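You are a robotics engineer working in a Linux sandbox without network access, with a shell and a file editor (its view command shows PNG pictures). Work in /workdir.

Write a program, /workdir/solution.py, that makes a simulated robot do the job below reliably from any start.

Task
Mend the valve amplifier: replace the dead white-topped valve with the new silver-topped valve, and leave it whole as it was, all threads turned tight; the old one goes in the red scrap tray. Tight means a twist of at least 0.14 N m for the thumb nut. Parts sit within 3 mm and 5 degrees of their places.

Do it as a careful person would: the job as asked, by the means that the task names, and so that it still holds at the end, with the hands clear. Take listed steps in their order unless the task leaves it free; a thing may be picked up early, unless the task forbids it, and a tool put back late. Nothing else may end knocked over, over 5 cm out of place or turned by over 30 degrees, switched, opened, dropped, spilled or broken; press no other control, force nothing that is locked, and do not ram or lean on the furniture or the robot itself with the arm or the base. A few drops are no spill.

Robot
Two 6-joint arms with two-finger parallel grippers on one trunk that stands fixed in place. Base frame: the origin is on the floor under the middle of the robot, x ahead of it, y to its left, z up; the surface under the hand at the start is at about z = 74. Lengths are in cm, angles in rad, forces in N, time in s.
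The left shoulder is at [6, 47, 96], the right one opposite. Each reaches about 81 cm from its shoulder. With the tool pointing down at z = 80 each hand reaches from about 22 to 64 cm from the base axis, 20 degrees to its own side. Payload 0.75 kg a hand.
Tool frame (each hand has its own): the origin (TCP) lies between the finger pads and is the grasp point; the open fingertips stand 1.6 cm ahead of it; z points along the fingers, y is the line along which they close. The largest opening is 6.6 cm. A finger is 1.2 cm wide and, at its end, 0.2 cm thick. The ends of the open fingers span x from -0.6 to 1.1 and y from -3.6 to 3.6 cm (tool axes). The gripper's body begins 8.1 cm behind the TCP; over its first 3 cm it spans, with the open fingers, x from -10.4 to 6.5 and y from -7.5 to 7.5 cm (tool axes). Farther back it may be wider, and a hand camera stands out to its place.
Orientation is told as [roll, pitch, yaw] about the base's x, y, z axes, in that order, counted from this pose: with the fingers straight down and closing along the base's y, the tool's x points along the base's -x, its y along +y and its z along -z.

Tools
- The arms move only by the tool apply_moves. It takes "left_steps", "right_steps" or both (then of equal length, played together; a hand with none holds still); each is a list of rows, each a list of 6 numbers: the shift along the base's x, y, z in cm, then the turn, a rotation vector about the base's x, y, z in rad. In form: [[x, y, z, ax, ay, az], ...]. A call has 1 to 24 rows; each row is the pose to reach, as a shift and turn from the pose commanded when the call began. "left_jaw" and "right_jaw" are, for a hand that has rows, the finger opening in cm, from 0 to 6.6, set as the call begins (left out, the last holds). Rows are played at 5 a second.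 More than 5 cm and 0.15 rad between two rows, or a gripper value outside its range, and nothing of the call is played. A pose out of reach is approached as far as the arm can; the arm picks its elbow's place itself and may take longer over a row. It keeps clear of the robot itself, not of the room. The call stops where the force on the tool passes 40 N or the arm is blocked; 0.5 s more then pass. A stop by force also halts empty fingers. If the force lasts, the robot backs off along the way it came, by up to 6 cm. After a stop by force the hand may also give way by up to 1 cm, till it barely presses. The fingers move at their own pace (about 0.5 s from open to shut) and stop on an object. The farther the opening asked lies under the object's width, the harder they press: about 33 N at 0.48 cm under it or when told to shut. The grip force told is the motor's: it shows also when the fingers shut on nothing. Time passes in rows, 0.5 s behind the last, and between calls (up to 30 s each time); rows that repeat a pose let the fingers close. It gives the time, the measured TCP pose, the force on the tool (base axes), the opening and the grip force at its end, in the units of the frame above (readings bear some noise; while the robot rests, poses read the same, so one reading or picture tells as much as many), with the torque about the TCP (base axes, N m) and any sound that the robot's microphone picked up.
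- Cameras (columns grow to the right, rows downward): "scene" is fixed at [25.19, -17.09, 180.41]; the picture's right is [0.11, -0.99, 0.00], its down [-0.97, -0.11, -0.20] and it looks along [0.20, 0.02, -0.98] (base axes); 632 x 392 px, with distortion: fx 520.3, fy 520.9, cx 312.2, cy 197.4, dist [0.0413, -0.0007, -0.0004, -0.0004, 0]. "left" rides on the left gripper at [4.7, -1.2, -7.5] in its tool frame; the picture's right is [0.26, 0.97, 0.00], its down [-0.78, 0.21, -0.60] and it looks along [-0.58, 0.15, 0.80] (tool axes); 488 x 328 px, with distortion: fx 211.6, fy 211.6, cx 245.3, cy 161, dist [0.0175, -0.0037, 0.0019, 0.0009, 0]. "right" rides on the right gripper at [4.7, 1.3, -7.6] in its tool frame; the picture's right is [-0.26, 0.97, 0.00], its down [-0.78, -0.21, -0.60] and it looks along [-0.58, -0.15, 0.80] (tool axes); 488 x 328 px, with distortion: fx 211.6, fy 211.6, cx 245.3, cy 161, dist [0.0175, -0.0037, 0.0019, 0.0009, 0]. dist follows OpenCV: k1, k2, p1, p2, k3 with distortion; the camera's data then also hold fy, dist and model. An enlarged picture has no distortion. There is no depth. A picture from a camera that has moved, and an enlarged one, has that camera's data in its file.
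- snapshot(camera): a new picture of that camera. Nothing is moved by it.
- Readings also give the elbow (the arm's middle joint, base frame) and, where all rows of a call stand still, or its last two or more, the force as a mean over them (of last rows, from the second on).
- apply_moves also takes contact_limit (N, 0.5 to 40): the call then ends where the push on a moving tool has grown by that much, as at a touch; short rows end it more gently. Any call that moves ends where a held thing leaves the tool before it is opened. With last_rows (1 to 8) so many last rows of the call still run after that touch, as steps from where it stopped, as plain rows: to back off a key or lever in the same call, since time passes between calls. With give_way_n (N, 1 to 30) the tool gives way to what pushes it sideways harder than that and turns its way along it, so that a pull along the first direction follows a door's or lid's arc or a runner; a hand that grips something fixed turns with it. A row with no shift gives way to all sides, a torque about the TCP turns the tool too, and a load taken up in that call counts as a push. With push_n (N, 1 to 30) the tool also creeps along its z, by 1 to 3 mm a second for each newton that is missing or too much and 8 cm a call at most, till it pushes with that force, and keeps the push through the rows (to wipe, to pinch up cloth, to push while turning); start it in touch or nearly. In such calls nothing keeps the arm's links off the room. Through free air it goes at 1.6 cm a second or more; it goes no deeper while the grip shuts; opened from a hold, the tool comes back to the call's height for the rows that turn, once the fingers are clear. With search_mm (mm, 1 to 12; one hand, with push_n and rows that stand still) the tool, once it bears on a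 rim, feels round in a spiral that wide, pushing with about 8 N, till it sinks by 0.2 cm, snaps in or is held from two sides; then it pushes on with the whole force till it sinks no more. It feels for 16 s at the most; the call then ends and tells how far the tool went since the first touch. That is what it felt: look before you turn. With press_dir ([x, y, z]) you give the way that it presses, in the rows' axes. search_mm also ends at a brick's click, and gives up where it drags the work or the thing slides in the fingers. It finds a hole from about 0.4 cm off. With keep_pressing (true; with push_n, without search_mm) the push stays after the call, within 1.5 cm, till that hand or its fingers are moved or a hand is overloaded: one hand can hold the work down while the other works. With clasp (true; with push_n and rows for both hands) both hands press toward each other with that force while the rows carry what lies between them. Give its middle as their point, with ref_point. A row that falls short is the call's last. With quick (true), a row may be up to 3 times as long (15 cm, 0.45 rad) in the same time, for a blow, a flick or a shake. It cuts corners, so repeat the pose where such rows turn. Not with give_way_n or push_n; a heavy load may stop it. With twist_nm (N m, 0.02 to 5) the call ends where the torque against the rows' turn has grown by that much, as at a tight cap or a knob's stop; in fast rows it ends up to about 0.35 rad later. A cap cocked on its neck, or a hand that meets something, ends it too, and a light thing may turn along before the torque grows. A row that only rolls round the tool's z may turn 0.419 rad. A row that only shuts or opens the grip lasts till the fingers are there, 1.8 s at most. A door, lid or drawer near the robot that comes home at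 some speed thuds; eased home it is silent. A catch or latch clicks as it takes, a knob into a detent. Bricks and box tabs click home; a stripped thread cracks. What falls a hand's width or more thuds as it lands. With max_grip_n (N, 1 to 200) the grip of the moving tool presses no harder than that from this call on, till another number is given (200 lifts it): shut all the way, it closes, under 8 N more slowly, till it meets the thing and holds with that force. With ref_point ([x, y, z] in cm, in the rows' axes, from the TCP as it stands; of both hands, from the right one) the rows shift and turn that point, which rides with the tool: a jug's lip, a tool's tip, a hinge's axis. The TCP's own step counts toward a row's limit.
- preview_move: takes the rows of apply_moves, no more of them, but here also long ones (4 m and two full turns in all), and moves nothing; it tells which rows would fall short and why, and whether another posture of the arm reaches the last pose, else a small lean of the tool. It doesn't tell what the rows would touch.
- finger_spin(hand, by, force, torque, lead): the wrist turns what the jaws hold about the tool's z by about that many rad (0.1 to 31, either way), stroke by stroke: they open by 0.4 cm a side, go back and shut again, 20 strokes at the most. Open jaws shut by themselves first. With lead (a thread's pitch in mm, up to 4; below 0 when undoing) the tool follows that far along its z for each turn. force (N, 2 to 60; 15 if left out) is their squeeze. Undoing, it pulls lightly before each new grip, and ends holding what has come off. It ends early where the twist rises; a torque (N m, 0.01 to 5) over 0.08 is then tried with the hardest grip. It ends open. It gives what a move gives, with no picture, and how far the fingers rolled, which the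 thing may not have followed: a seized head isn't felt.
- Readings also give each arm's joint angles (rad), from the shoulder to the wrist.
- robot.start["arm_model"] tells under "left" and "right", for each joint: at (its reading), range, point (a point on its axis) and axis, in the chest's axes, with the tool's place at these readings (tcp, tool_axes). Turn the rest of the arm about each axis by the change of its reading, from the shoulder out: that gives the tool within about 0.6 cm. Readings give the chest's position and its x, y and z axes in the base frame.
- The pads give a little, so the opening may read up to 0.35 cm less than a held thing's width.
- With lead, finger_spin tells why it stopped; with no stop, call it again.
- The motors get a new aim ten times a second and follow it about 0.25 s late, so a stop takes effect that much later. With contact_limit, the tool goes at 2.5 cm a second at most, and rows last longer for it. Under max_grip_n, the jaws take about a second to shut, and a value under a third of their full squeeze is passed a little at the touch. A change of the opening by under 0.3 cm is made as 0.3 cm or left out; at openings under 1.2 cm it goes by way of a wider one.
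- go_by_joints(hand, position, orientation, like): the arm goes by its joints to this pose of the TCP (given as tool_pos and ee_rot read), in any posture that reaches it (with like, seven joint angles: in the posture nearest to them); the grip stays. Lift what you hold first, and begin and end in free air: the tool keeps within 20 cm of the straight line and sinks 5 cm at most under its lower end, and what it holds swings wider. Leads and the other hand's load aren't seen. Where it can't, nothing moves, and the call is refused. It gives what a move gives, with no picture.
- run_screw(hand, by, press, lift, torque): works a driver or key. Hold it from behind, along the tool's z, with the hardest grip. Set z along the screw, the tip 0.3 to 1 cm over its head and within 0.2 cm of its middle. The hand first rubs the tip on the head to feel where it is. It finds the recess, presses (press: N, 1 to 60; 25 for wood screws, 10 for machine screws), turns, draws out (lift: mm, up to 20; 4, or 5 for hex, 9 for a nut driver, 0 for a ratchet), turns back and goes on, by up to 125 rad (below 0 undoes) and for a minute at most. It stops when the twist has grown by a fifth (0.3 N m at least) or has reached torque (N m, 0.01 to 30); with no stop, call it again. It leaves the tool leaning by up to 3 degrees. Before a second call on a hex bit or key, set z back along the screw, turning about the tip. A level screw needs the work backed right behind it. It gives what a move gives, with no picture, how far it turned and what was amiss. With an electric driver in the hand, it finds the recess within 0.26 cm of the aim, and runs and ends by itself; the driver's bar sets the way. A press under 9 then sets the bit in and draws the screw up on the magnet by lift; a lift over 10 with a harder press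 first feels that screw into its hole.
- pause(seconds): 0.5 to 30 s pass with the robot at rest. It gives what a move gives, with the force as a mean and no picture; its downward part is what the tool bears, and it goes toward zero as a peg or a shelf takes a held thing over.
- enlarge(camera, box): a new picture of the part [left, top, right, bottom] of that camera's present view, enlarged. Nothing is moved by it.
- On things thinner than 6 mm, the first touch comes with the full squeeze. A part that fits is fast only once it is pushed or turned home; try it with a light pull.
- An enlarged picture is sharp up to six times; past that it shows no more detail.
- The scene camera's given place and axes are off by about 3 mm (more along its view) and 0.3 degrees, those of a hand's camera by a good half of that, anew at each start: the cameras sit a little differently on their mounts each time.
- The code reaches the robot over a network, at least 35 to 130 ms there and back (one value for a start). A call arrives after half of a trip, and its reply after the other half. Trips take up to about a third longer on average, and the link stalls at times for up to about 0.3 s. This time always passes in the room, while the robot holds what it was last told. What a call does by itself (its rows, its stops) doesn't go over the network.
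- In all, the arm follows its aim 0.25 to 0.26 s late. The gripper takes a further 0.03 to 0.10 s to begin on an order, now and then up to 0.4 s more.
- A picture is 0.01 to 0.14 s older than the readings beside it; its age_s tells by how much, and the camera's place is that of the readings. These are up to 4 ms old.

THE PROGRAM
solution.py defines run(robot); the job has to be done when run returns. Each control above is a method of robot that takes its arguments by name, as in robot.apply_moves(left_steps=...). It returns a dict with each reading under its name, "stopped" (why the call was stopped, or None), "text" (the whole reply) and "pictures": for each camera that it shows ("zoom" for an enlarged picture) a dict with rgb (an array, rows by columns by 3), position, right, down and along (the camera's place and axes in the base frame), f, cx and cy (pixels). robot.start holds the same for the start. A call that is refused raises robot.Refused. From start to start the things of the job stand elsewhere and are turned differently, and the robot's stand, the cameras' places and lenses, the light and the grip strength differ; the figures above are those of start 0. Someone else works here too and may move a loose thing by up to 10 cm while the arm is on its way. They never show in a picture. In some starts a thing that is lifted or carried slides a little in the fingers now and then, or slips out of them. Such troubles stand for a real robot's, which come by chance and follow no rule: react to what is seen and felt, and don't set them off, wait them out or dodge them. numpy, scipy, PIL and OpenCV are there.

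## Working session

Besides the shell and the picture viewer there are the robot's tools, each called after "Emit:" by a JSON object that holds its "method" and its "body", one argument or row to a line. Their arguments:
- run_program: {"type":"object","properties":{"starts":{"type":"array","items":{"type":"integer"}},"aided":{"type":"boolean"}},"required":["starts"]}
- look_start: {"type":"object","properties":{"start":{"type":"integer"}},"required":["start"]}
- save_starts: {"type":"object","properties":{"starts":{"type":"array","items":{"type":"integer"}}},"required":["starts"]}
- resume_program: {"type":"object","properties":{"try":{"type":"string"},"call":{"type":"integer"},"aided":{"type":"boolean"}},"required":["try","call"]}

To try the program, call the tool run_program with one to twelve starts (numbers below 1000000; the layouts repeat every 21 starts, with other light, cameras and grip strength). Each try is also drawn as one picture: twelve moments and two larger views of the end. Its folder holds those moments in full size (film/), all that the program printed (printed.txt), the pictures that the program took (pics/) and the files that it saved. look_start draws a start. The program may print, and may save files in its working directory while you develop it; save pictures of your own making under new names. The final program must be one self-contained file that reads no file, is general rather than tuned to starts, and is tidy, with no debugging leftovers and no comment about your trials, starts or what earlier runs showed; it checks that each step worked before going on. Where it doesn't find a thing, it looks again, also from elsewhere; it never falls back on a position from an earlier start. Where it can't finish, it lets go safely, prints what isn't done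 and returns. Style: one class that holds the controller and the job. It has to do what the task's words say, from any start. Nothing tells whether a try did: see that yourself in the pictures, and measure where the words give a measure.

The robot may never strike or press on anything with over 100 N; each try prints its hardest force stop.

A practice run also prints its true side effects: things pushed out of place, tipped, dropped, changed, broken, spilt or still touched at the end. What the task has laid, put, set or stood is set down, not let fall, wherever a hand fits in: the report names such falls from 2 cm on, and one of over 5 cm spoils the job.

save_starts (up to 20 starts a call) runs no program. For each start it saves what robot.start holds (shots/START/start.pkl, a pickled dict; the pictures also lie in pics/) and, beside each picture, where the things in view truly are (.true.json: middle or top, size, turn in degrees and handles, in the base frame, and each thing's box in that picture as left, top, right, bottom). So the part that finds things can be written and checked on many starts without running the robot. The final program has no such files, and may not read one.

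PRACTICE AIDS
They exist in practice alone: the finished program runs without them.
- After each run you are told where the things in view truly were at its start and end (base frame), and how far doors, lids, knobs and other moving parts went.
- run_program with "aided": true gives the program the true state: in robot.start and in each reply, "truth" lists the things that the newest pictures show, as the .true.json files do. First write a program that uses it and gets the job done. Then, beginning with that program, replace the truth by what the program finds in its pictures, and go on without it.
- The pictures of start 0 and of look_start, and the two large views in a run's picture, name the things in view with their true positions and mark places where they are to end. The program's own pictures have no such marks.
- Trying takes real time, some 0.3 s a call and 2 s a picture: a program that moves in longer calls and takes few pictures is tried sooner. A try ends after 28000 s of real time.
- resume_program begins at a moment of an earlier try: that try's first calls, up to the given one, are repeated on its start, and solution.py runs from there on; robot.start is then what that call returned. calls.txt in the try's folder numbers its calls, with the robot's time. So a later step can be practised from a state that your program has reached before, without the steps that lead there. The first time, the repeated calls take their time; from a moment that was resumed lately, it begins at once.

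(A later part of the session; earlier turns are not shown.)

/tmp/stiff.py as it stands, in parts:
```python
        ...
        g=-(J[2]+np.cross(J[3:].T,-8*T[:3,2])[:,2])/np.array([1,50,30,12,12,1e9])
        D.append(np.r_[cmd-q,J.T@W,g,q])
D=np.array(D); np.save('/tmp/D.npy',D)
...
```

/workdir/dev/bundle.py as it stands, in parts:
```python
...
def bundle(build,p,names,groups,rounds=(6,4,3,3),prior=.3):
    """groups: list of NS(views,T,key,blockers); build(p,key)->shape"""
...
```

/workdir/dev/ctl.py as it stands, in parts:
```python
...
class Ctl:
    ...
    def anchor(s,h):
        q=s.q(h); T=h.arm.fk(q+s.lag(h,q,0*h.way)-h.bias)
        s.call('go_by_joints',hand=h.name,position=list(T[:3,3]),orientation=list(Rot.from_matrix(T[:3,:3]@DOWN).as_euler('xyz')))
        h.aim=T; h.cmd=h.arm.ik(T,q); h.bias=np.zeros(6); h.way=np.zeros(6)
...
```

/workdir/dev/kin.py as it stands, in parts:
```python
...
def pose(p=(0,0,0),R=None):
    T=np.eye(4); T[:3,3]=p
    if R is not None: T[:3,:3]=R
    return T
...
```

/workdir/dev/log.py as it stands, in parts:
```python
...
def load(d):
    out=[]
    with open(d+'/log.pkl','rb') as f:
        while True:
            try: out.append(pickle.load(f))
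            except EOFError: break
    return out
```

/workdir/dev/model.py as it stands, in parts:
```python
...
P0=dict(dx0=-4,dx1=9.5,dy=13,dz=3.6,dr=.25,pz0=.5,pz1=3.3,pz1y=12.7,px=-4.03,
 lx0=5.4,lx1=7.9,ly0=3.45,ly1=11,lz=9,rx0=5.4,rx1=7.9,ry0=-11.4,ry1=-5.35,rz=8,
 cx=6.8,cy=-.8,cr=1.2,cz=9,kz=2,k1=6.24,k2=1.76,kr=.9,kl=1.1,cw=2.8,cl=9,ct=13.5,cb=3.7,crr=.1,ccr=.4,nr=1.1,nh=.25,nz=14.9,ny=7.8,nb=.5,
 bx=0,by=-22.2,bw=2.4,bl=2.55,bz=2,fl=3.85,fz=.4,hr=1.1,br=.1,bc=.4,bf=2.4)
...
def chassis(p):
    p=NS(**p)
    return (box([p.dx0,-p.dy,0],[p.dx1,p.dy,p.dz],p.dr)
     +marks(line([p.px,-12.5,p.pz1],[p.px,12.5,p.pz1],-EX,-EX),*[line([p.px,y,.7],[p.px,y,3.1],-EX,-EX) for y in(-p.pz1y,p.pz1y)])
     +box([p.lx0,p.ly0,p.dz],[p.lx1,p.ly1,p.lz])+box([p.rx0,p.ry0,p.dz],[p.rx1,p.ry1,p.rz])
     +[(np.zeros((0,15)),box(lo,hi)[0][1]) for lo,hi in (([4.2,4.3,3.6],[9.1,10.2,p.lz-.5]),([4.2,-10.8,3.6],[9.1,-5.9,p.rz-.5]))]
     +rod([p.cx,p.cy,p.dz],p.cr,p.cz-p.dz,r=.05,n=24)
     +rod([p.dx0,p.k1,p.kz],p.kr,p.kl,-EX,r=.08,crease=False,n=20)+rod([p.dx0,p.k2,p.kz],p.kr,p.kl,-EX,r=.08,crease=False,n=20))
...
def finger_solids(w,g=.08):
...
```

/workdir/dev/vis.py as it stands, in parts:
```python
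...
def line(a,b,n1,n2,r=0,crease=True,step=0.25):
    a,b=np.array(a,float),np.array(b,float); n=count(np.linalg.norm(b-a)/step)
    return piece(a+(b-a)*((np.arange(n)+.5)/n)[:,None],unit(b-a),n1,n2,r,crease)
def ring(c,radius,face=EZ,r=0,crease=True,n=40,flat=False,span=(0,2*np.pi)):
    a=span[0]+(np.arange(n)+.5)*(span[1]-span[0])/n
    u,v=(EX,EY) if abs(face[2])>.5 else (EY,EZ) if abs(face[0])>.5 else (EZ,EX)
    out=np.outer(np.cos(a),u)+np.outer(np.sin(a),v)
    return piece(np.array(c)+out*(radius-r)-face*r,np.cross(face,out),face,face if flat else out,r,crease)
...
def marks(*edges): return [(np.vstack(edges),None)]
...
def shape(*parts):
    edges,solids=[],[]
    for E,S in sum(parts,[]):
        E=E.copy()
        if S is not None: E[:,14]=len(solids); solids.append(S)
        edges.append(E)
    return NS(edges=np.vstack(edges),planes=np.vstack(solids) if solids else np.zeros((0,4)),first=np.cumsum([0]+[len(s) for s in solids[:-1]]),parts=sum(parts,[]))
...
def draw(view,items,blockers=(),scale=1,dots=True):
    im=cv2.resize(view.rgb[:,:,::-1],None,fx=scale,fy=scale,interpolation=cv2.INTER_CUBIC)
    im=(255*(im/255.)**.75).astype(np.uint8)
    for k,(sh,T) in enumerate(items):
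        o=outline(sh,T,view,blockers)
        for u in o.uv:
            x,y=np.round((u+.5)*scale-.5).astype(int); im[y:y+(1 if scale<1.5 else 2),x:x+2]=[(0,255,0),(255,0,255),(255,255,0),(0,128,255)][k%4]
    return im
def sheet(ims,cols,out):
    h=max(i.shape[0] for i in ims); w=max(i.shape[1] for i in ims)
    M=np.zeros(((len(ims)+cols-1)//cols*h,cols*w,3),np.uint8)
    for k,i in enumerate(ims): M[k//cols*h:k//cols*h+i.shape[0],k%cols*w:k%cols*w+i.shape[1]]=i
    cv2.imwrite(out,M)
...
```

```bash
cd /workdir; cat > dev/plot.py <<'EOF'
import numpy as np, cv2
def panel(series,title='',w=480,h=340,lines=False,equal=False):
    im=np.full((h,w,3),255,np.uint8); X=np.concatenate([s[0] for s in series]); Y=np.concatenate([s[1] for s in series])
    x0,x1,y0,y1=X.min(),X.max()+1e-9,Y.min(),Y.max()+1e-9
    if equal: r=max(x1-x0,y1-y0); x1=x0+r*w/h; y1=y0+r
    f=lambda x,y:(int(45+(x-x0)/(x1-x0)*(w-55)),int(h-22-(y-y0)/(y1-y0)*(h-40)))
    for t in np.linspace(0,1,5):
        x,y=x0+t*(x1-x0),y0+t*(y1-y0)
        cv2.line(im,f(x,y0),f(x,y1),(225,)*3); cv2.line(im,f(x0,y),f(x1,y),(225,)*3)
        cv2.putText(im,f'{x:.3g}',(f(x,y0)[0]-18,h-6),0,.38,0); cv2.putText(im,f'{y:.3g}',(1,f(x0,y)[1]+3),0,.38,0)
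    cols=[(200,0,0),(0,0,220),(0,150,0),(0,140,220),(160,0,160),(100,100,0),(0,0,0)]
    for k,s in enumerate(series):
        for i,(x,y) in enumerate(zip(s[0],s[1])):
            c=cols[k%7] if len(s)<3 else tuple(int(v) for v in cv2.applyColorMap(np.uint8([[255*(s[2][i]-s[2].min())/(np.ptp(s[2])+1e-9)]]),cv2.COLORMAP_JET)[0,0])
            cv2.circle(im,f(x,y),2,c,-1)
            if lines and i: cv2.line(im,f(s[0][i-1],s[1][i-1]),f(x,y),c)
    cv2.putText(im,title,(50,12),0,.45,0); return im
EOF
sed -i 's/^import matplotlib.*/from plot import panel; ims=[]/; /^fig,ax/d; s/a=ax.flat.*/ims.append(panel([(D[:,6+j],D[:,j]*1000,D[:,12+j])],str(j)))/; s#^plt.savefig.*#sheet(ims,3,"/tmp/p.png")#' /tmp/stiff.py; python3 /tmp/stiff.py
```

```text
0 [-4.09  0.   -2.29] 4.7
1 [-4.77 -6.08 -1.39] 18.54
2 [ -1.82 -31.99   4.79] 23.47
3 [-7.07 17.56  4.54] 9.74
4 [  0.95 198.51   9.44] 29.26
5 [ 1.75e+01 -4.44e+12 -1.69e+01] 27.21
```

View /tmp/p.png

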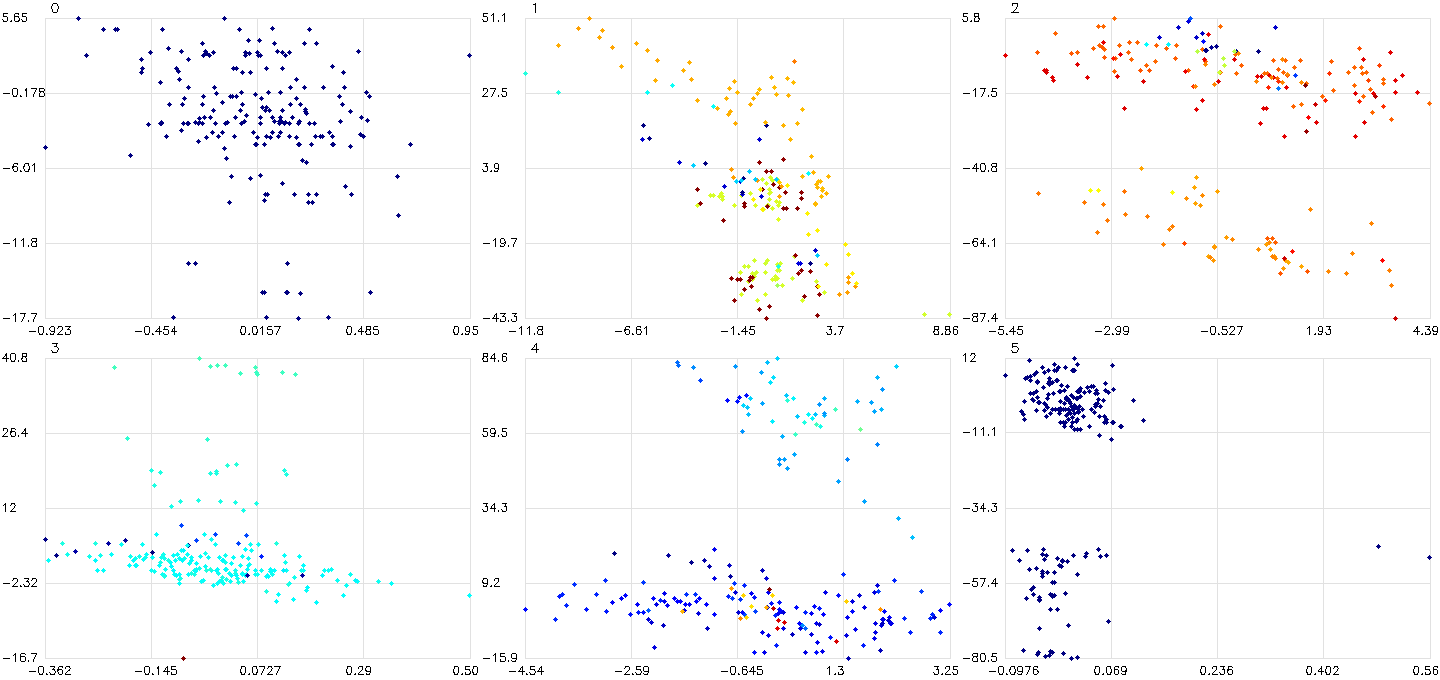

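```bash
cd /workdir; sed -i 's/^        D.append(np.r_\[cmd-q,J.T@W,g,q\])/        D.append(np.r_[cmd-q,J.T@W,g,q,int(run[:3]),n])/' /tmp/stiff.py; python3 /tmp/stiff.py >/dev/null; python3 - <<'EOF'
import numpy as np
np.set_printoptions(precision=1,suppress=True,linewidth=200)
D=np.load('/tmp/D.npy')
for r in range(10,16):
    d=D[D[:,-2]==r]; print(r,len(d),d[:,:6].mean(0)*1000,d[:,:6].std(0)*1000)
for d in D[D[:,-2]==15][:24]: print(int(d[-1]),d[:6]*1000,d[6:12].round(2)*10)
EOF
```

```text
10 62 [  0.3 -18.9  -9.1  -0.5   0.1  -1.7] [ 2.5 13.4  6.1  2.1  5.5  5.8]
11 66 [ -1.6 -14.3 -12.    0.5  -0.4  -0.1] [ 2.4 17.4  8.9  2.5  6.7  5.2]
12 12 [-1.9 -7.8 -8.3  2.4 -3.7 -1.9] [ 1.8 12.4  7.3  6.6  6.   4.5]
13 15 [ -4.8 -11.1 -11.5   3.3   8.1  -5.3] [ 1.6 19.2  5.1  1.7  8.9 17.1]
14 22 [  0.1  11.2 -65.8   6.1  73.2 -53.1] [ 5.9 14.5  8.5  8.   8.6  7.3]
15 35 [ -9.   29.  -59.2  19.4  60.7 -64. ] [ 5.6 13.   9.5 14.3 12.5 10.6]
4 [ -3.5  25.9 -64.1   0.9  76.5 -49.1] [  1.6 -19.7 -13.   -0.3  -0.4  -0.3]
6 [ -3.5  23.9 -62.6  -1.2  65.4 -47. ] [ 0.6 -8.   6.2  1.5  9.6  0.5]
8 [ -2.1  26.6 -72.7   2.2  74.1 -53.8] [-0.8 10.2 34.6 -1.6 20.2 -0.4]
10 [ -2.1  27.2 -68.2   2.3  69.1 -54. ] [ 0.3 -4.7  7.5 -0.9  8.6 -0.3]
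11 [ -2.1  25.9 -63.9   2.4  66.1 -54.3] [ 4.7 -7.   6.8  0.5  9.6 -0.2]
12 [ -2.1  31.8 -59.8   2.5  65.1 -54.6] [  1.7 -36.7 -16.3  -0.3   4.5  -0.4]
13 [ -2.1  37.7 -55.9   2.6  64.3 -52.9] [ -2.2 -53.5 -21.5  -1.4   7.4  -0.5]
14 [ -2.1  41.8 -52.2   2.8  61.5 -52.1] [  1.2 -75.4 -31.7  -0.4   8.8  -0.1]
15 [ -2.1  47.9 -48.6   2.9  58.8 -52.4] [ -1.9 -91.8 -46.8  -1.    4.1  -0.1]
18 [ -1.1   1.2 -73.   16.4  69.4 -57.2] [-3.7 29.5 15.5 -1.4 -1.8 -0.2]
20 [ -8.7  29.4 -73.6  18.6  69.8 -61. ] [ 2.6  3.3 24.5 -0.2 18.2 -0.5]
22 [ -8.7  27.  -67.2  18.7  66.8 -61.3] [ 2.4  4.2 25.9 -0.1 18.7 -0.2]
23 [ -8.7  28.8 -63.   18.8  65.8 -61.6] [ -1.1 -18.6  -1.7  -1.3   7.9  -0.2]
24 [ -8.7  34.7 -59.   19.   65.9 -61.9] [  2.4 -40.5 -15.6  -0.1   6.6  -0.4]
25 [ -6.7  40.7 -55.2  19.1  63.  -62.2] [ -1.  -58.2 -26.6  -1.5   5.9  -0.6]
26 [ -6.7  44.9 -51.6  19.3  62.3 -62.5] [  6.4 -81.4 -36.1   1.3   8.   -0.4]
27 [ -9.7  51.1 -48.1  18.4  60.6 -62.8] [  6.4 -86.3 -26.8   1.3  16.1  -0.4]
30 [-15.7  -7.3 -62.7  37.9  59.9 -70.5] [ 2.1 23.2  7.5  0.7 -5.5  0. ]
32 [-17.7  17.4 -58.   40.8  55.6 -78.9] [ 0.6  7.7 30.3 -0.5 19.3 -0.2]
34 [-17.7  18.1 -53.5  38.9  50.5 -79.1] [ 3.3 -1.1 16.3  0.7 13.8 -0.1]
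35 [-17.7  17.8 -49.3  39.   50.5 -79.4] [ -3.6 -15.4  -8.7  -2.2   1.2  -0.5]
36 [-17.7  22.7 -50.2  39.1  47.5 -79.7] [  2.  -24.4 -12.4  -0.2   2.7  -0.3]
37 [-15.7  21.7 -52.4  39.3  50.7 -80. ] [  1.5 -18.   -9.3   0.1   2.2  -0.3]
38 [-15.7  20.8 -51.7  39.4  48.9 -80.3] [  0.4 -18.8 -10.4  -0.1   1.3   0.2]
```

```bash
cd /workdir; python3 - <<'EOF'
import sys; sys.path.insert(0,'/workdir/dev')
from plot import *; from vis import sheet
D=np.load('/tmp/D.npy')
d=np.diff(D,axis=0); ok=(d[:,-2]==0)&(np.abs(d[:,18:23]).max(1)<.03)
d=d[ok]; ims=[]
for j in range(6):
    ims.append(panel([(d[:,6+j],d[:,j]*1000)],str(j)))
    x,y=d[:,6+j],d[:,j]*1000; print(j,x@y/(x@x),y@y/(x@y),np.corrcoef(x,y)[0,1])
sheet(ims,3,'/tmp/p.png')
EOF
```

```text
0 -0.7762660214858212 -23.667076275636287 -0.18023098185628733
1 -2.053470515840361 -9.425149850016775 -0.46594927509813105
2 -1.3384567985922438 -4.905986709710123 -0.5192871127097886
3 -4.198563729589571 -35.87405857668982 -0.34237444976008635
4 -0.692713443845884 -26.505928609700145 -0.16399664961528404
5 -27.367167610895926 -584.6479350802134 -0.2176011521797407
```

View /tmp/p.png

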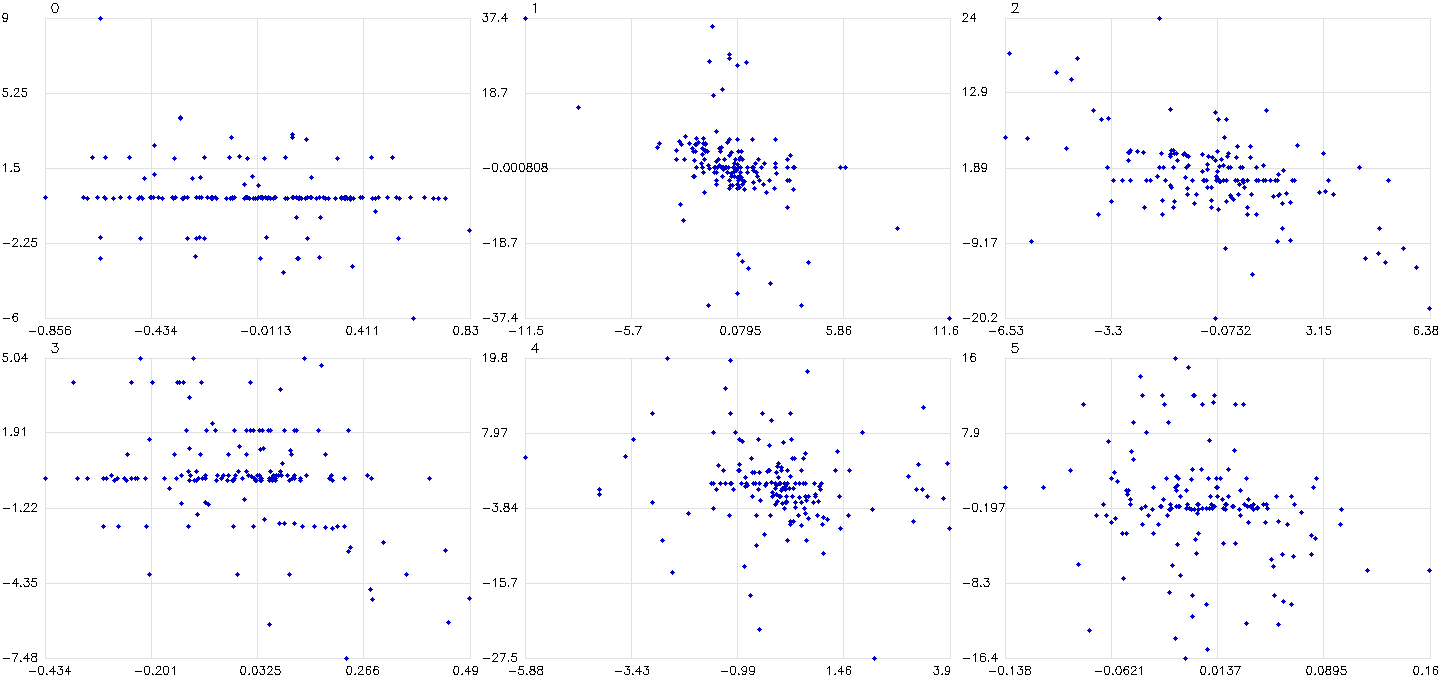

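```bash
cd /workdir; python3 - <<'EOF'
import sys; sys.path.insert(0,'/workdir/dev')
from vis import *
ims=[]
for k in range(20):
    im=cv2.imread(f'shots/{k}/pics/000_scene.png'); im=cv2.resize(im,None,fx=.7,fy=.7,interpolation=cv2.INTER_AREA); cv2.putText(im,str(k),(4,16),0,.6,(0,255,255),2); ims.append(im)
    p=json.load(open(f'shots/{k}/pics/000_scene.json')); print(k,np.round(p['position']),round(p['f']),end=' | ')
sheet(ims,4,'/tmp/m.png')
EOF
```

```text
0 [ 25. -17. 180.] 520 | 1 [ 14.  14. 205.] 520 | 2 [ 21.  63. 137.] 438 | 3 [ -1.   5. 207.] 520 | 4 [ 16. -86. 168.] 520 | 5 [ 18.  -5. 176.] 520 | 6 [ 29.  -1. 176.] 458 | 7 [ 12.  20. 205.] 520 | 8 [ 17. -85. 118.] 512 | 9 [ 16.  10. 174.] 460 | 10 [ 31.  20. 177.] 520 | 11 [ -14. -110.  128.] 520 | 12 [  1.  12. 204.] 520 | 13 [ 18. -14. 172.] 520 | 14 [ 21. -59. 156.] 503 | 15 [ 21.  46. 146.] 496 | 16 [ 17. -52. 162.] 393 | 17 [ 16.   1. 171.] 520 | 18 [ 25.  -1. 174.] 475 | 19 [ 31.   2. 175.] 520 | 
```

View /tmp/m.png

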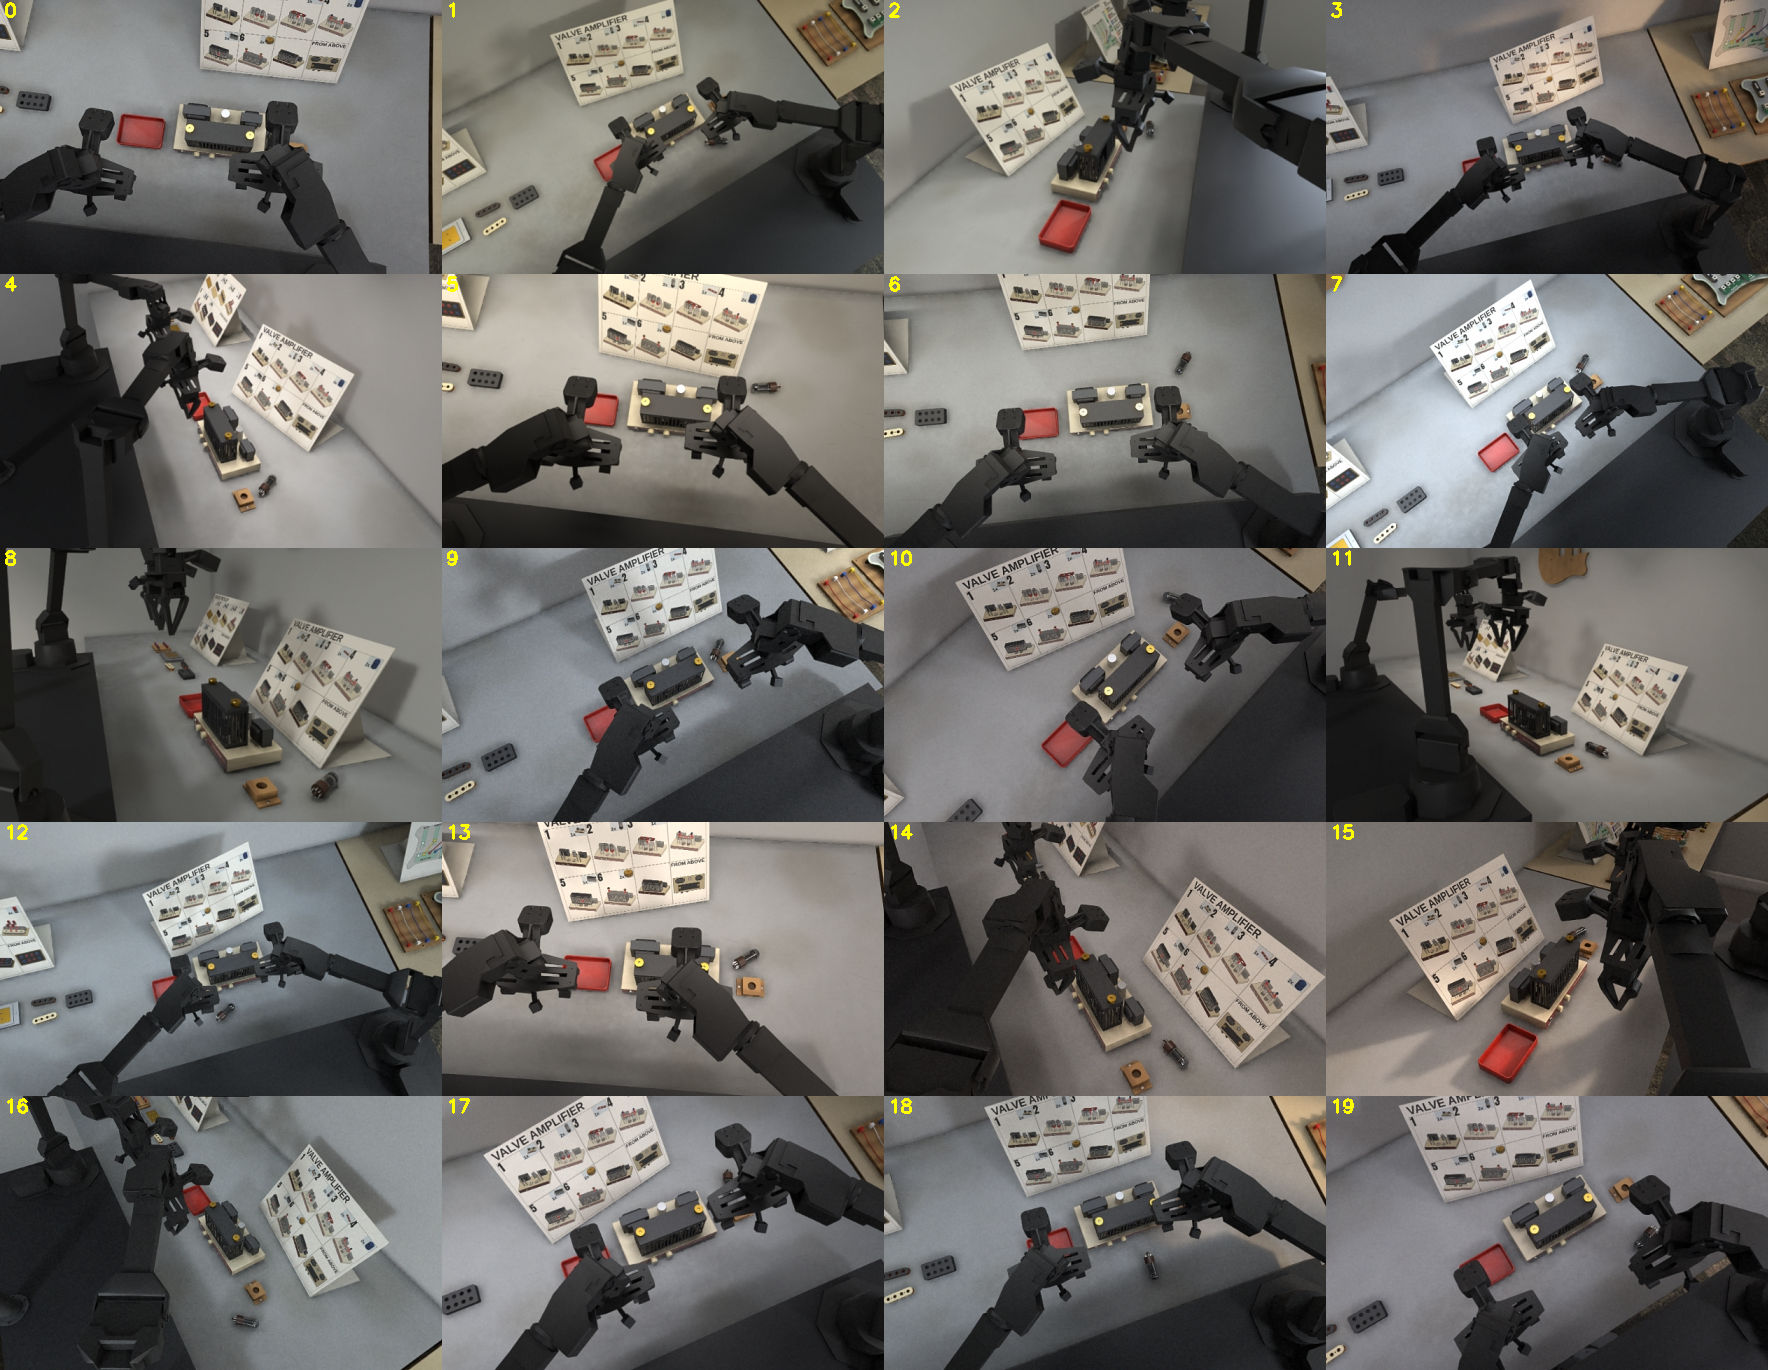

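```bash
cd /workdir; cat > /tmp/fit_in.py <<'EOF'
import sys; sys.path.insert(0,'/workdir/dev')
from ctl import *; from log import load; from bundle import bundle
def views(run):
    V={}
    for n,name,k,r in load('runs/'+run):
        if name=='note' and 'view' in k:
            rgb=cv2.imread(f'runs/{run}/v{k["nv"]:03d}.png')[:,:,::-1].copy()
            V[k['nv']]=NS(rgb=rgb,img=cv2.GaussianBlur(rgb.astype(np.float32),(0,0),.7),f=k['f'],c=k['c'],T=k['T'],mask=None,tool=k['tool'],w=k['w'],hand=k['view'])
    return V
p=dict(P0); p.update(rw=1.8,rl=6.6,rc=.9,rz0=11.0,rz1=11.3,rh=1.03,rs=.26,py=5.6,vy=2.4,capr=.75,capz=12.95,capc=.6,capcz=12.8,
  ir=.4,pr=.2,pz=12.4,pt=.1,orr=.45,oz=13.35,sr=.25,sz=14.6,st=.14,sor=1.65,soz=4.25,sh=.4,vr=1.4,vz=11.35,vbr=1.5,vbz=6.5,vw=8.3,pc=.87,ph=.15)
def retainer(p):
    p=NS(**p); E=box([-p.rw,-p.rl,p.rz0],[p.rw,p.rl,p.rz1],0,p.rc,bottom=True,upright=False,step=.2)[0][0]
    E=[E]+[ring([sx*(p.rw-p.rc),sy*(p.rl-p.rc),z],p.rc,f,crease=False,n=6,span=(a,a+np.pi/2)) for sx,sy,a in((1,1,0),(-1,1,np.pi/2),(-1,-1,np.pi),(1,-1,1.5*np.pi)) for z,f in((p.rz1,EZ),(p.rz0,-EZ))]
    E+=[ring([0,y,p.rz1],r,flat=True,n=n) for y,r,n in((p.vy,p.rh,24),(-p.vy,p.rh,24),(p.py,p.rs,12),(-p.py,p.rs,12))]
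    return [(np.vstack(E),box([-p.rw+.1,-p.rl+.1,p.rz0],[p.rw-.1,p.rl-.1,p.rz1])[0][1])]
def cap(p,y):
    p=NS(**p); return rod([0,y,p.rz1],p.capr,p.capcz-p.rz1,bottom=True,crease=False,n=24,step=.12)+marks(ring([0,y,p.capz],p.capc,flat=True,n=20))
def posts(p):
    p=NS(**p); o=[]
    for s in(1,-1):
        o+=rod([0,s*p.py,p.dz],p.ir,p.rz0-p.dz,n=12,step=.5)+rod([0,s*p.py,p.rz0],p.pr,p.pz-.2-p.rz0,top=False,step=.2)+marks(ring([0,s*p.py,p.pz],p.pt,flat=True,n=10))
        o+=rod([0,s*p.ny,p.dz],p.orr,p.oz-p.dz,n=16,step=.5)+rod([0,s*p.ny,p.oz],p.sr,p.sz-.15-p.oz,top=False,step=.2)+marks(ring([0,s*p.ny,p.sz],p.st,flat=True,n=10))
        o+=rod([0,s*p.vy,p.dz],p.sor,p.soz-p.dz,r=.05,sides=False,n=32)+marks(ring([0,s*p.vy,p.soz],p.sh,flat=True,n=16),*[ring([p.pc*np.cos(a),s*p.vy+p.pc*np.sin(a),p.soz],p.ph,flat=True,n=6) for a in (np.arange(8)+.5)*np.pi/4])
    return o
def valve(p,y):
    p=NS(**p); return rod([0,y,p.soz],p.vbr,p.vbz-p.soz,r=.03,bottom=True,n=32)+rod([0,y,p.vbz],p.vr,p.vz-p.vbz,r=p.vr-.01,crease=False,n=32)+marks(ring([0,y,p.vw],p.vr,n=24))
def build(p,key):
    o=chassis(p)+posts(p)+valve(p,p['vy'])
    if 'd' in key: o+=valve(p,-p['vy'])
    if 'r' in key: o+=retainer(p)
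    if 'a' in key: o+=cap(p,-p['py'])
    if 'b' in key: o+=cap(p,p['py'])
    return shape(o)
A=pose([45.7,-15,74]); G=[]
a,b,c,d=views('012_start13'),views('013_start13'),views('014_start13'),views('015_start13')
heldv=shape(rod([0,0,-2.2],1.65,8.8)); heldc=shape(rod([0,0,.2],.9,2))
def add(V,ids,key,held=None):
    v=V[ids[0]]; G.append(NS(views=[V[i] for i in ids],T=A.copy(),key=key,blockers=[(finger_solids(v.w),v.tool)]+([(held,v.tool)] if held else [])))
    for i in ids[1:]: V[i].T=V[ids[-1]].T
    v.T=V[ids[-1]].T
for i in range(34,55,3): add(a,[i,i+1,i+2],'drab')
add(b,[37,38],'drb',heldc); add(b,[43,44],'dr',heldc); add(b,[46,47,48],'dr'); add(b,[49],'dr'); add(c,[54,55],'d'); add(c,[58,59],'',heldv); add(c,[60,61],'',heldv); add(c,[62,63],'',heldv); add(d,[65],'')
if __name__=='__main__':
    names='rw rl rc rz1 rz0 rh rs capr capz capc capcz ir pr pz pt orr oz sr sz st sor soz sh vr vz vbr vbz vw pc ph'.split()
    p=bundle(build,p,names,G,rounds=(10,8,6,4,3,3),prior=.2)
    json.dump(p,open('/tmp/Pin.json','w'))
    ims=[draw(v,[(build(p,g.key),g.T)],g.blockers) for g in G for v in g.views]
    sheet([ims[i] for i in(0,1,8,10,11,13,16,19,22,26,31,33)],3,'/tmp/m.png')
EOF
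time python3 /tmp/fit_in.py
```

```text
10 [0.63 0.87] 0.088
8 [0.66 0.84] 0.062
6 [0.67 0.82] 0.044
4 [0.68 0.8 ] 0.043
3 [0.68 0.79] 0.046
3 [0.68 0.78] 0.042
rw=1.790(3) rl=6.590(4) rc=1.006(12) rz1=11.314(9) rz0=11.035(11) rh=1.030(200) rs=0.302(5) capr=0.745(2) capz=13.015(10) capc=0.605(3) capcz=12.866(11) ir=0.449(3) pr=0.210(8) pz=12.485(18) pt=0.138(3) orr=0.398(2) oz=13.290(14) sr=0.231(5) sz=14.692(24) st=0.144(5) sor=1.671(4) soz=4.169(15) sh=0.403(5) vr=1.434(4) vz=11.520(12) vbr=1.462(3) vbz=6.411(15) vw=8.617(18) pc=0.767(13) ph=0.208(5)
real	0m20.563s
user	0m30.598s
sys	0m1.362s
```

View /tmp/m.png

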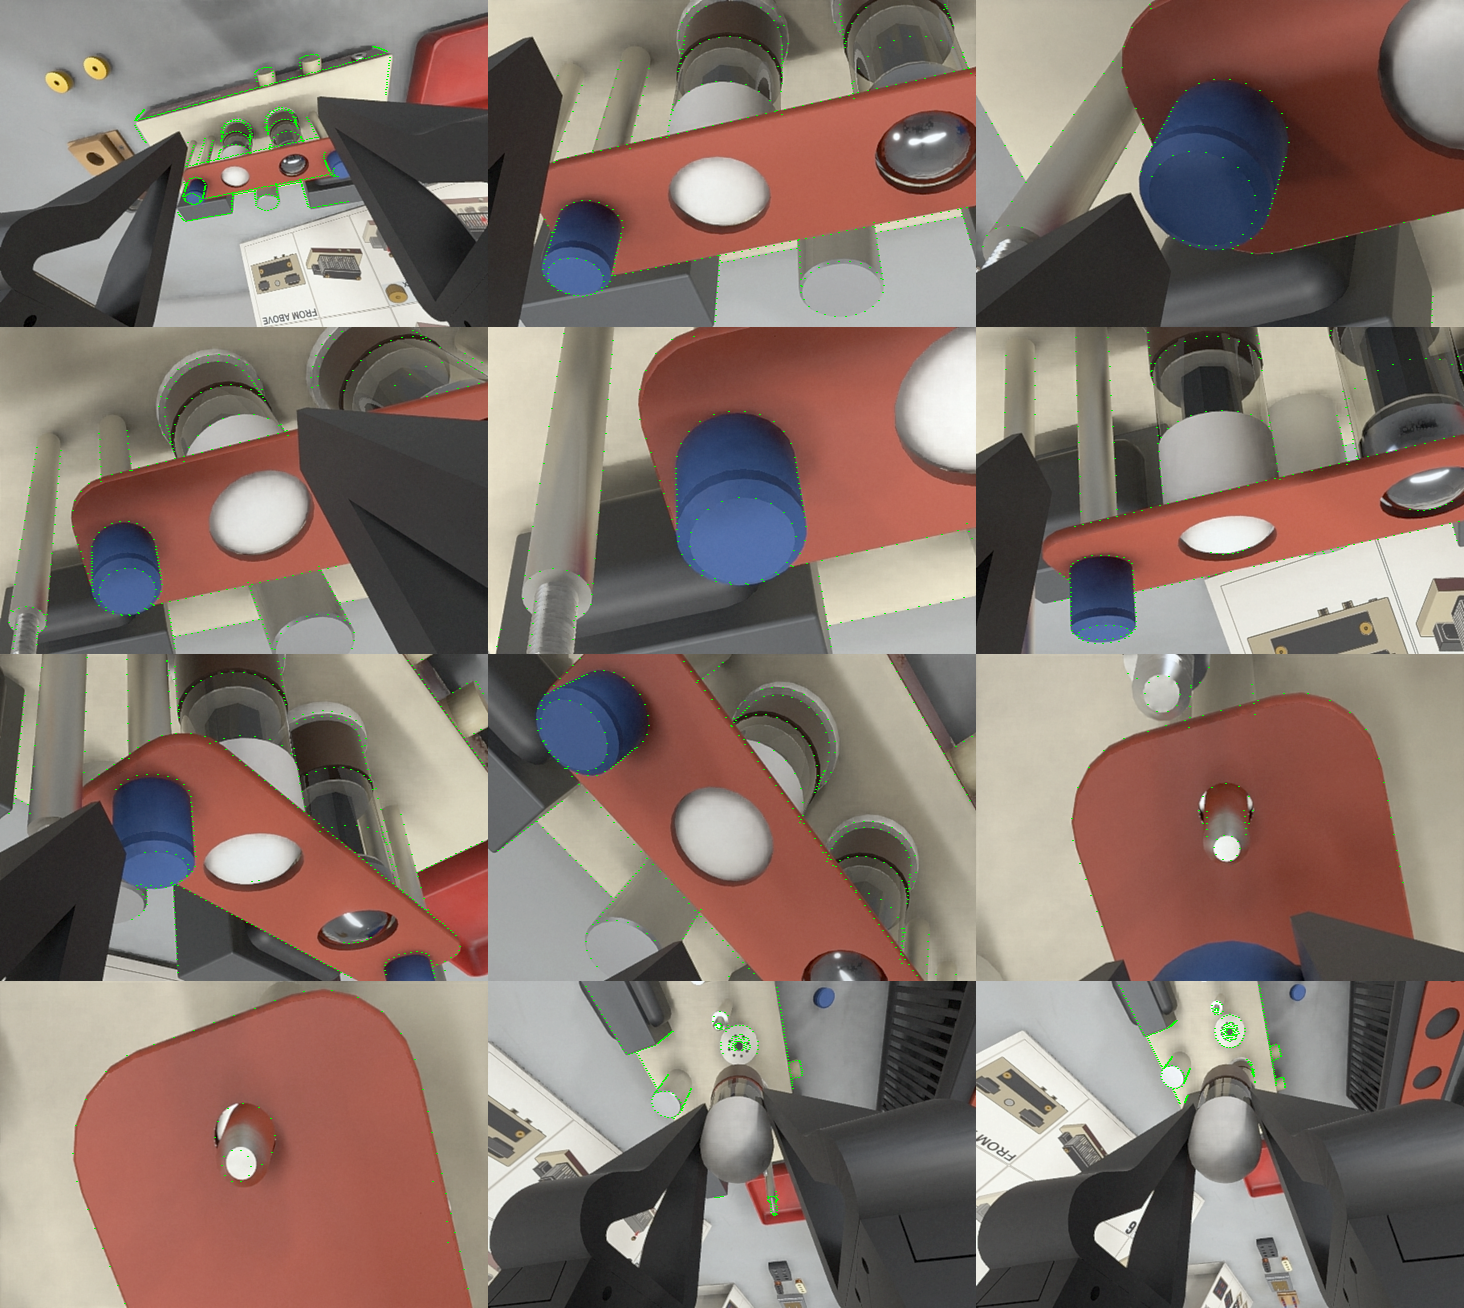

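```bash
cd /workdir; python3 - <<'EOF'
import json,glob
for k in range(20):
    T={}
    for f in glob.glob(f'shots/{k}/pics/*.true.json'):
        for t in json.load(open(f))['things']:
            if t['name'] in('amplifier leaflet','valve cage') or (t['name']=='silver-topped valve' and t['tilt']>45): T[t['name'][:5]]=(t['centre'],t['yaw'])
    print(k,T)
EOF
python3 - <<'EOF'
import sys; sys.path.insert(0,'/workdir/dev')
from vis import *
a=cv2.imread('runs/015_start13/v065.png')[150:327,120:330]; a=cv2.resize(a,None,fx=3.2,fy=3.2,interpolation=cv2.INTER_CUBIC)
b=cv2.imread('shots/11/pics/000_scene.png')[10:150,150:330]; b=cv2.resize(b,None,fx=4,fy=4,interpolation=cv2.INTER_CUBIC)
c=cv2.imread('shots/0/pics/000_scene.png')[140:320,310:500]; c=cv2.resize(c,None,fx=3.2,fy=3.2,interpolation=cv2.INTER_CUBIC)
d=cv2.imread('shots/15/pics/000_scene.png')[0:230,330:530]; d=cv2.resize(d,None,fx=2.5,fy=2.5,interpolation=cv2.INTER_CUBIC)
sheet([(255*(x/255.)**.55).astype(np.uint8) for x in(a,b,c,d)],2,'/tmp/m.png')
EOF
```

```text
0 {'valve': ([45.7, -15.0, 82.6], -90.0), 'silve': ([46.0, -29.9, 75.5], 88.0)}
1 {'valve': ([45.7, -10.0, 82.6], -90.0), 'silve': ([33.6, -22.6, 75.5], -119.0)}
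2 {'valve': ([45.7, -5.0, 82.6], -90.0), 'silve': ([35.0, -31.5, 75.5], 102.0)}
3 {'valve': ([45.7, -5.0, 82.6], -90.0), 'silve': ([37.1, -30.9, 75.5], -127.0)}
4 {'valve': ([45.7, -5.0, 82.6], -90.0), 'silve': ([54.2, -25.2, 75.5], 33.0)}
5 {'valve': ([45.7, -5.0, 82.6], -90.0), 'silve': ([58.5, -30.5, 75.5], 99.0)}
6 {'valve': ([45.7, -5.0, 82.6], -90.0), 'silve': ([61.4, -30.6, 75.5], 145.0)}
7 {'valve': ([45.7, -10.0, 82.6], -90.0), 'silve': ([54.4, -34.1, 75.5], -67.0)}
8 {'valve': ([45.7, -10.0, 82.6], -90.0), 'silve': ([57.9, -35.2, 75.5], 28.0)}
9 {'valve': ([45.7, -10.0, 82.6], -90.0), 'silve': ([51.1, -30.2, 75.5], -52.0)}
10 {'valve': ([45.7, -5.0, 82.6], -90.0), 'silve': ([53.1, -35.3, 75.5], 24.0)}
11 {'valve': ([45.7, -15.0, 82.6], -90.0), 'silve': ([57.2, -36.2, 75.5], 98.0)}
12 {'valve': ([45.7, -5.0, 82.6], -90.0), 'silve': ([32.3, 1.4, 75.5], -62.0)}
13 {'valve': ([45.7, -15.0, 82.6], -90.0), 'silve': ([53.4, -35.6, 75.5], -55.0)}
14 {'valve': ([45.7, -5.0, 82.6], -90.0), 'silve': ([57.2, -26.0, 75.5], -81.0)}
15 {'valve': ([50.7, -15.0, 82.6], -90.0), 'silve': ([56.6, -41.4, 75.5], -109.0)}
16 {'valve': ([45.7, -5.0, 82.6], -90.0), 'silve': ([37.1, -33.7, 75.5], -41.0)}
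17 {'valve': ([45.7, -15.0, 82.6], -90.0), 'silve': ([54.9, -38.3, 75.5], 155.0)}
18 {'valve': ([45.7, -15.0, 82.6], -90.0), 'silve': ([30.9, -18.3, 75.5], 175.0)}
19 {'valve': ([50.7, -15.0, 82.6], -90.0), 'silve': ([35.5, -33.9, 75.5], 104.0)}
```

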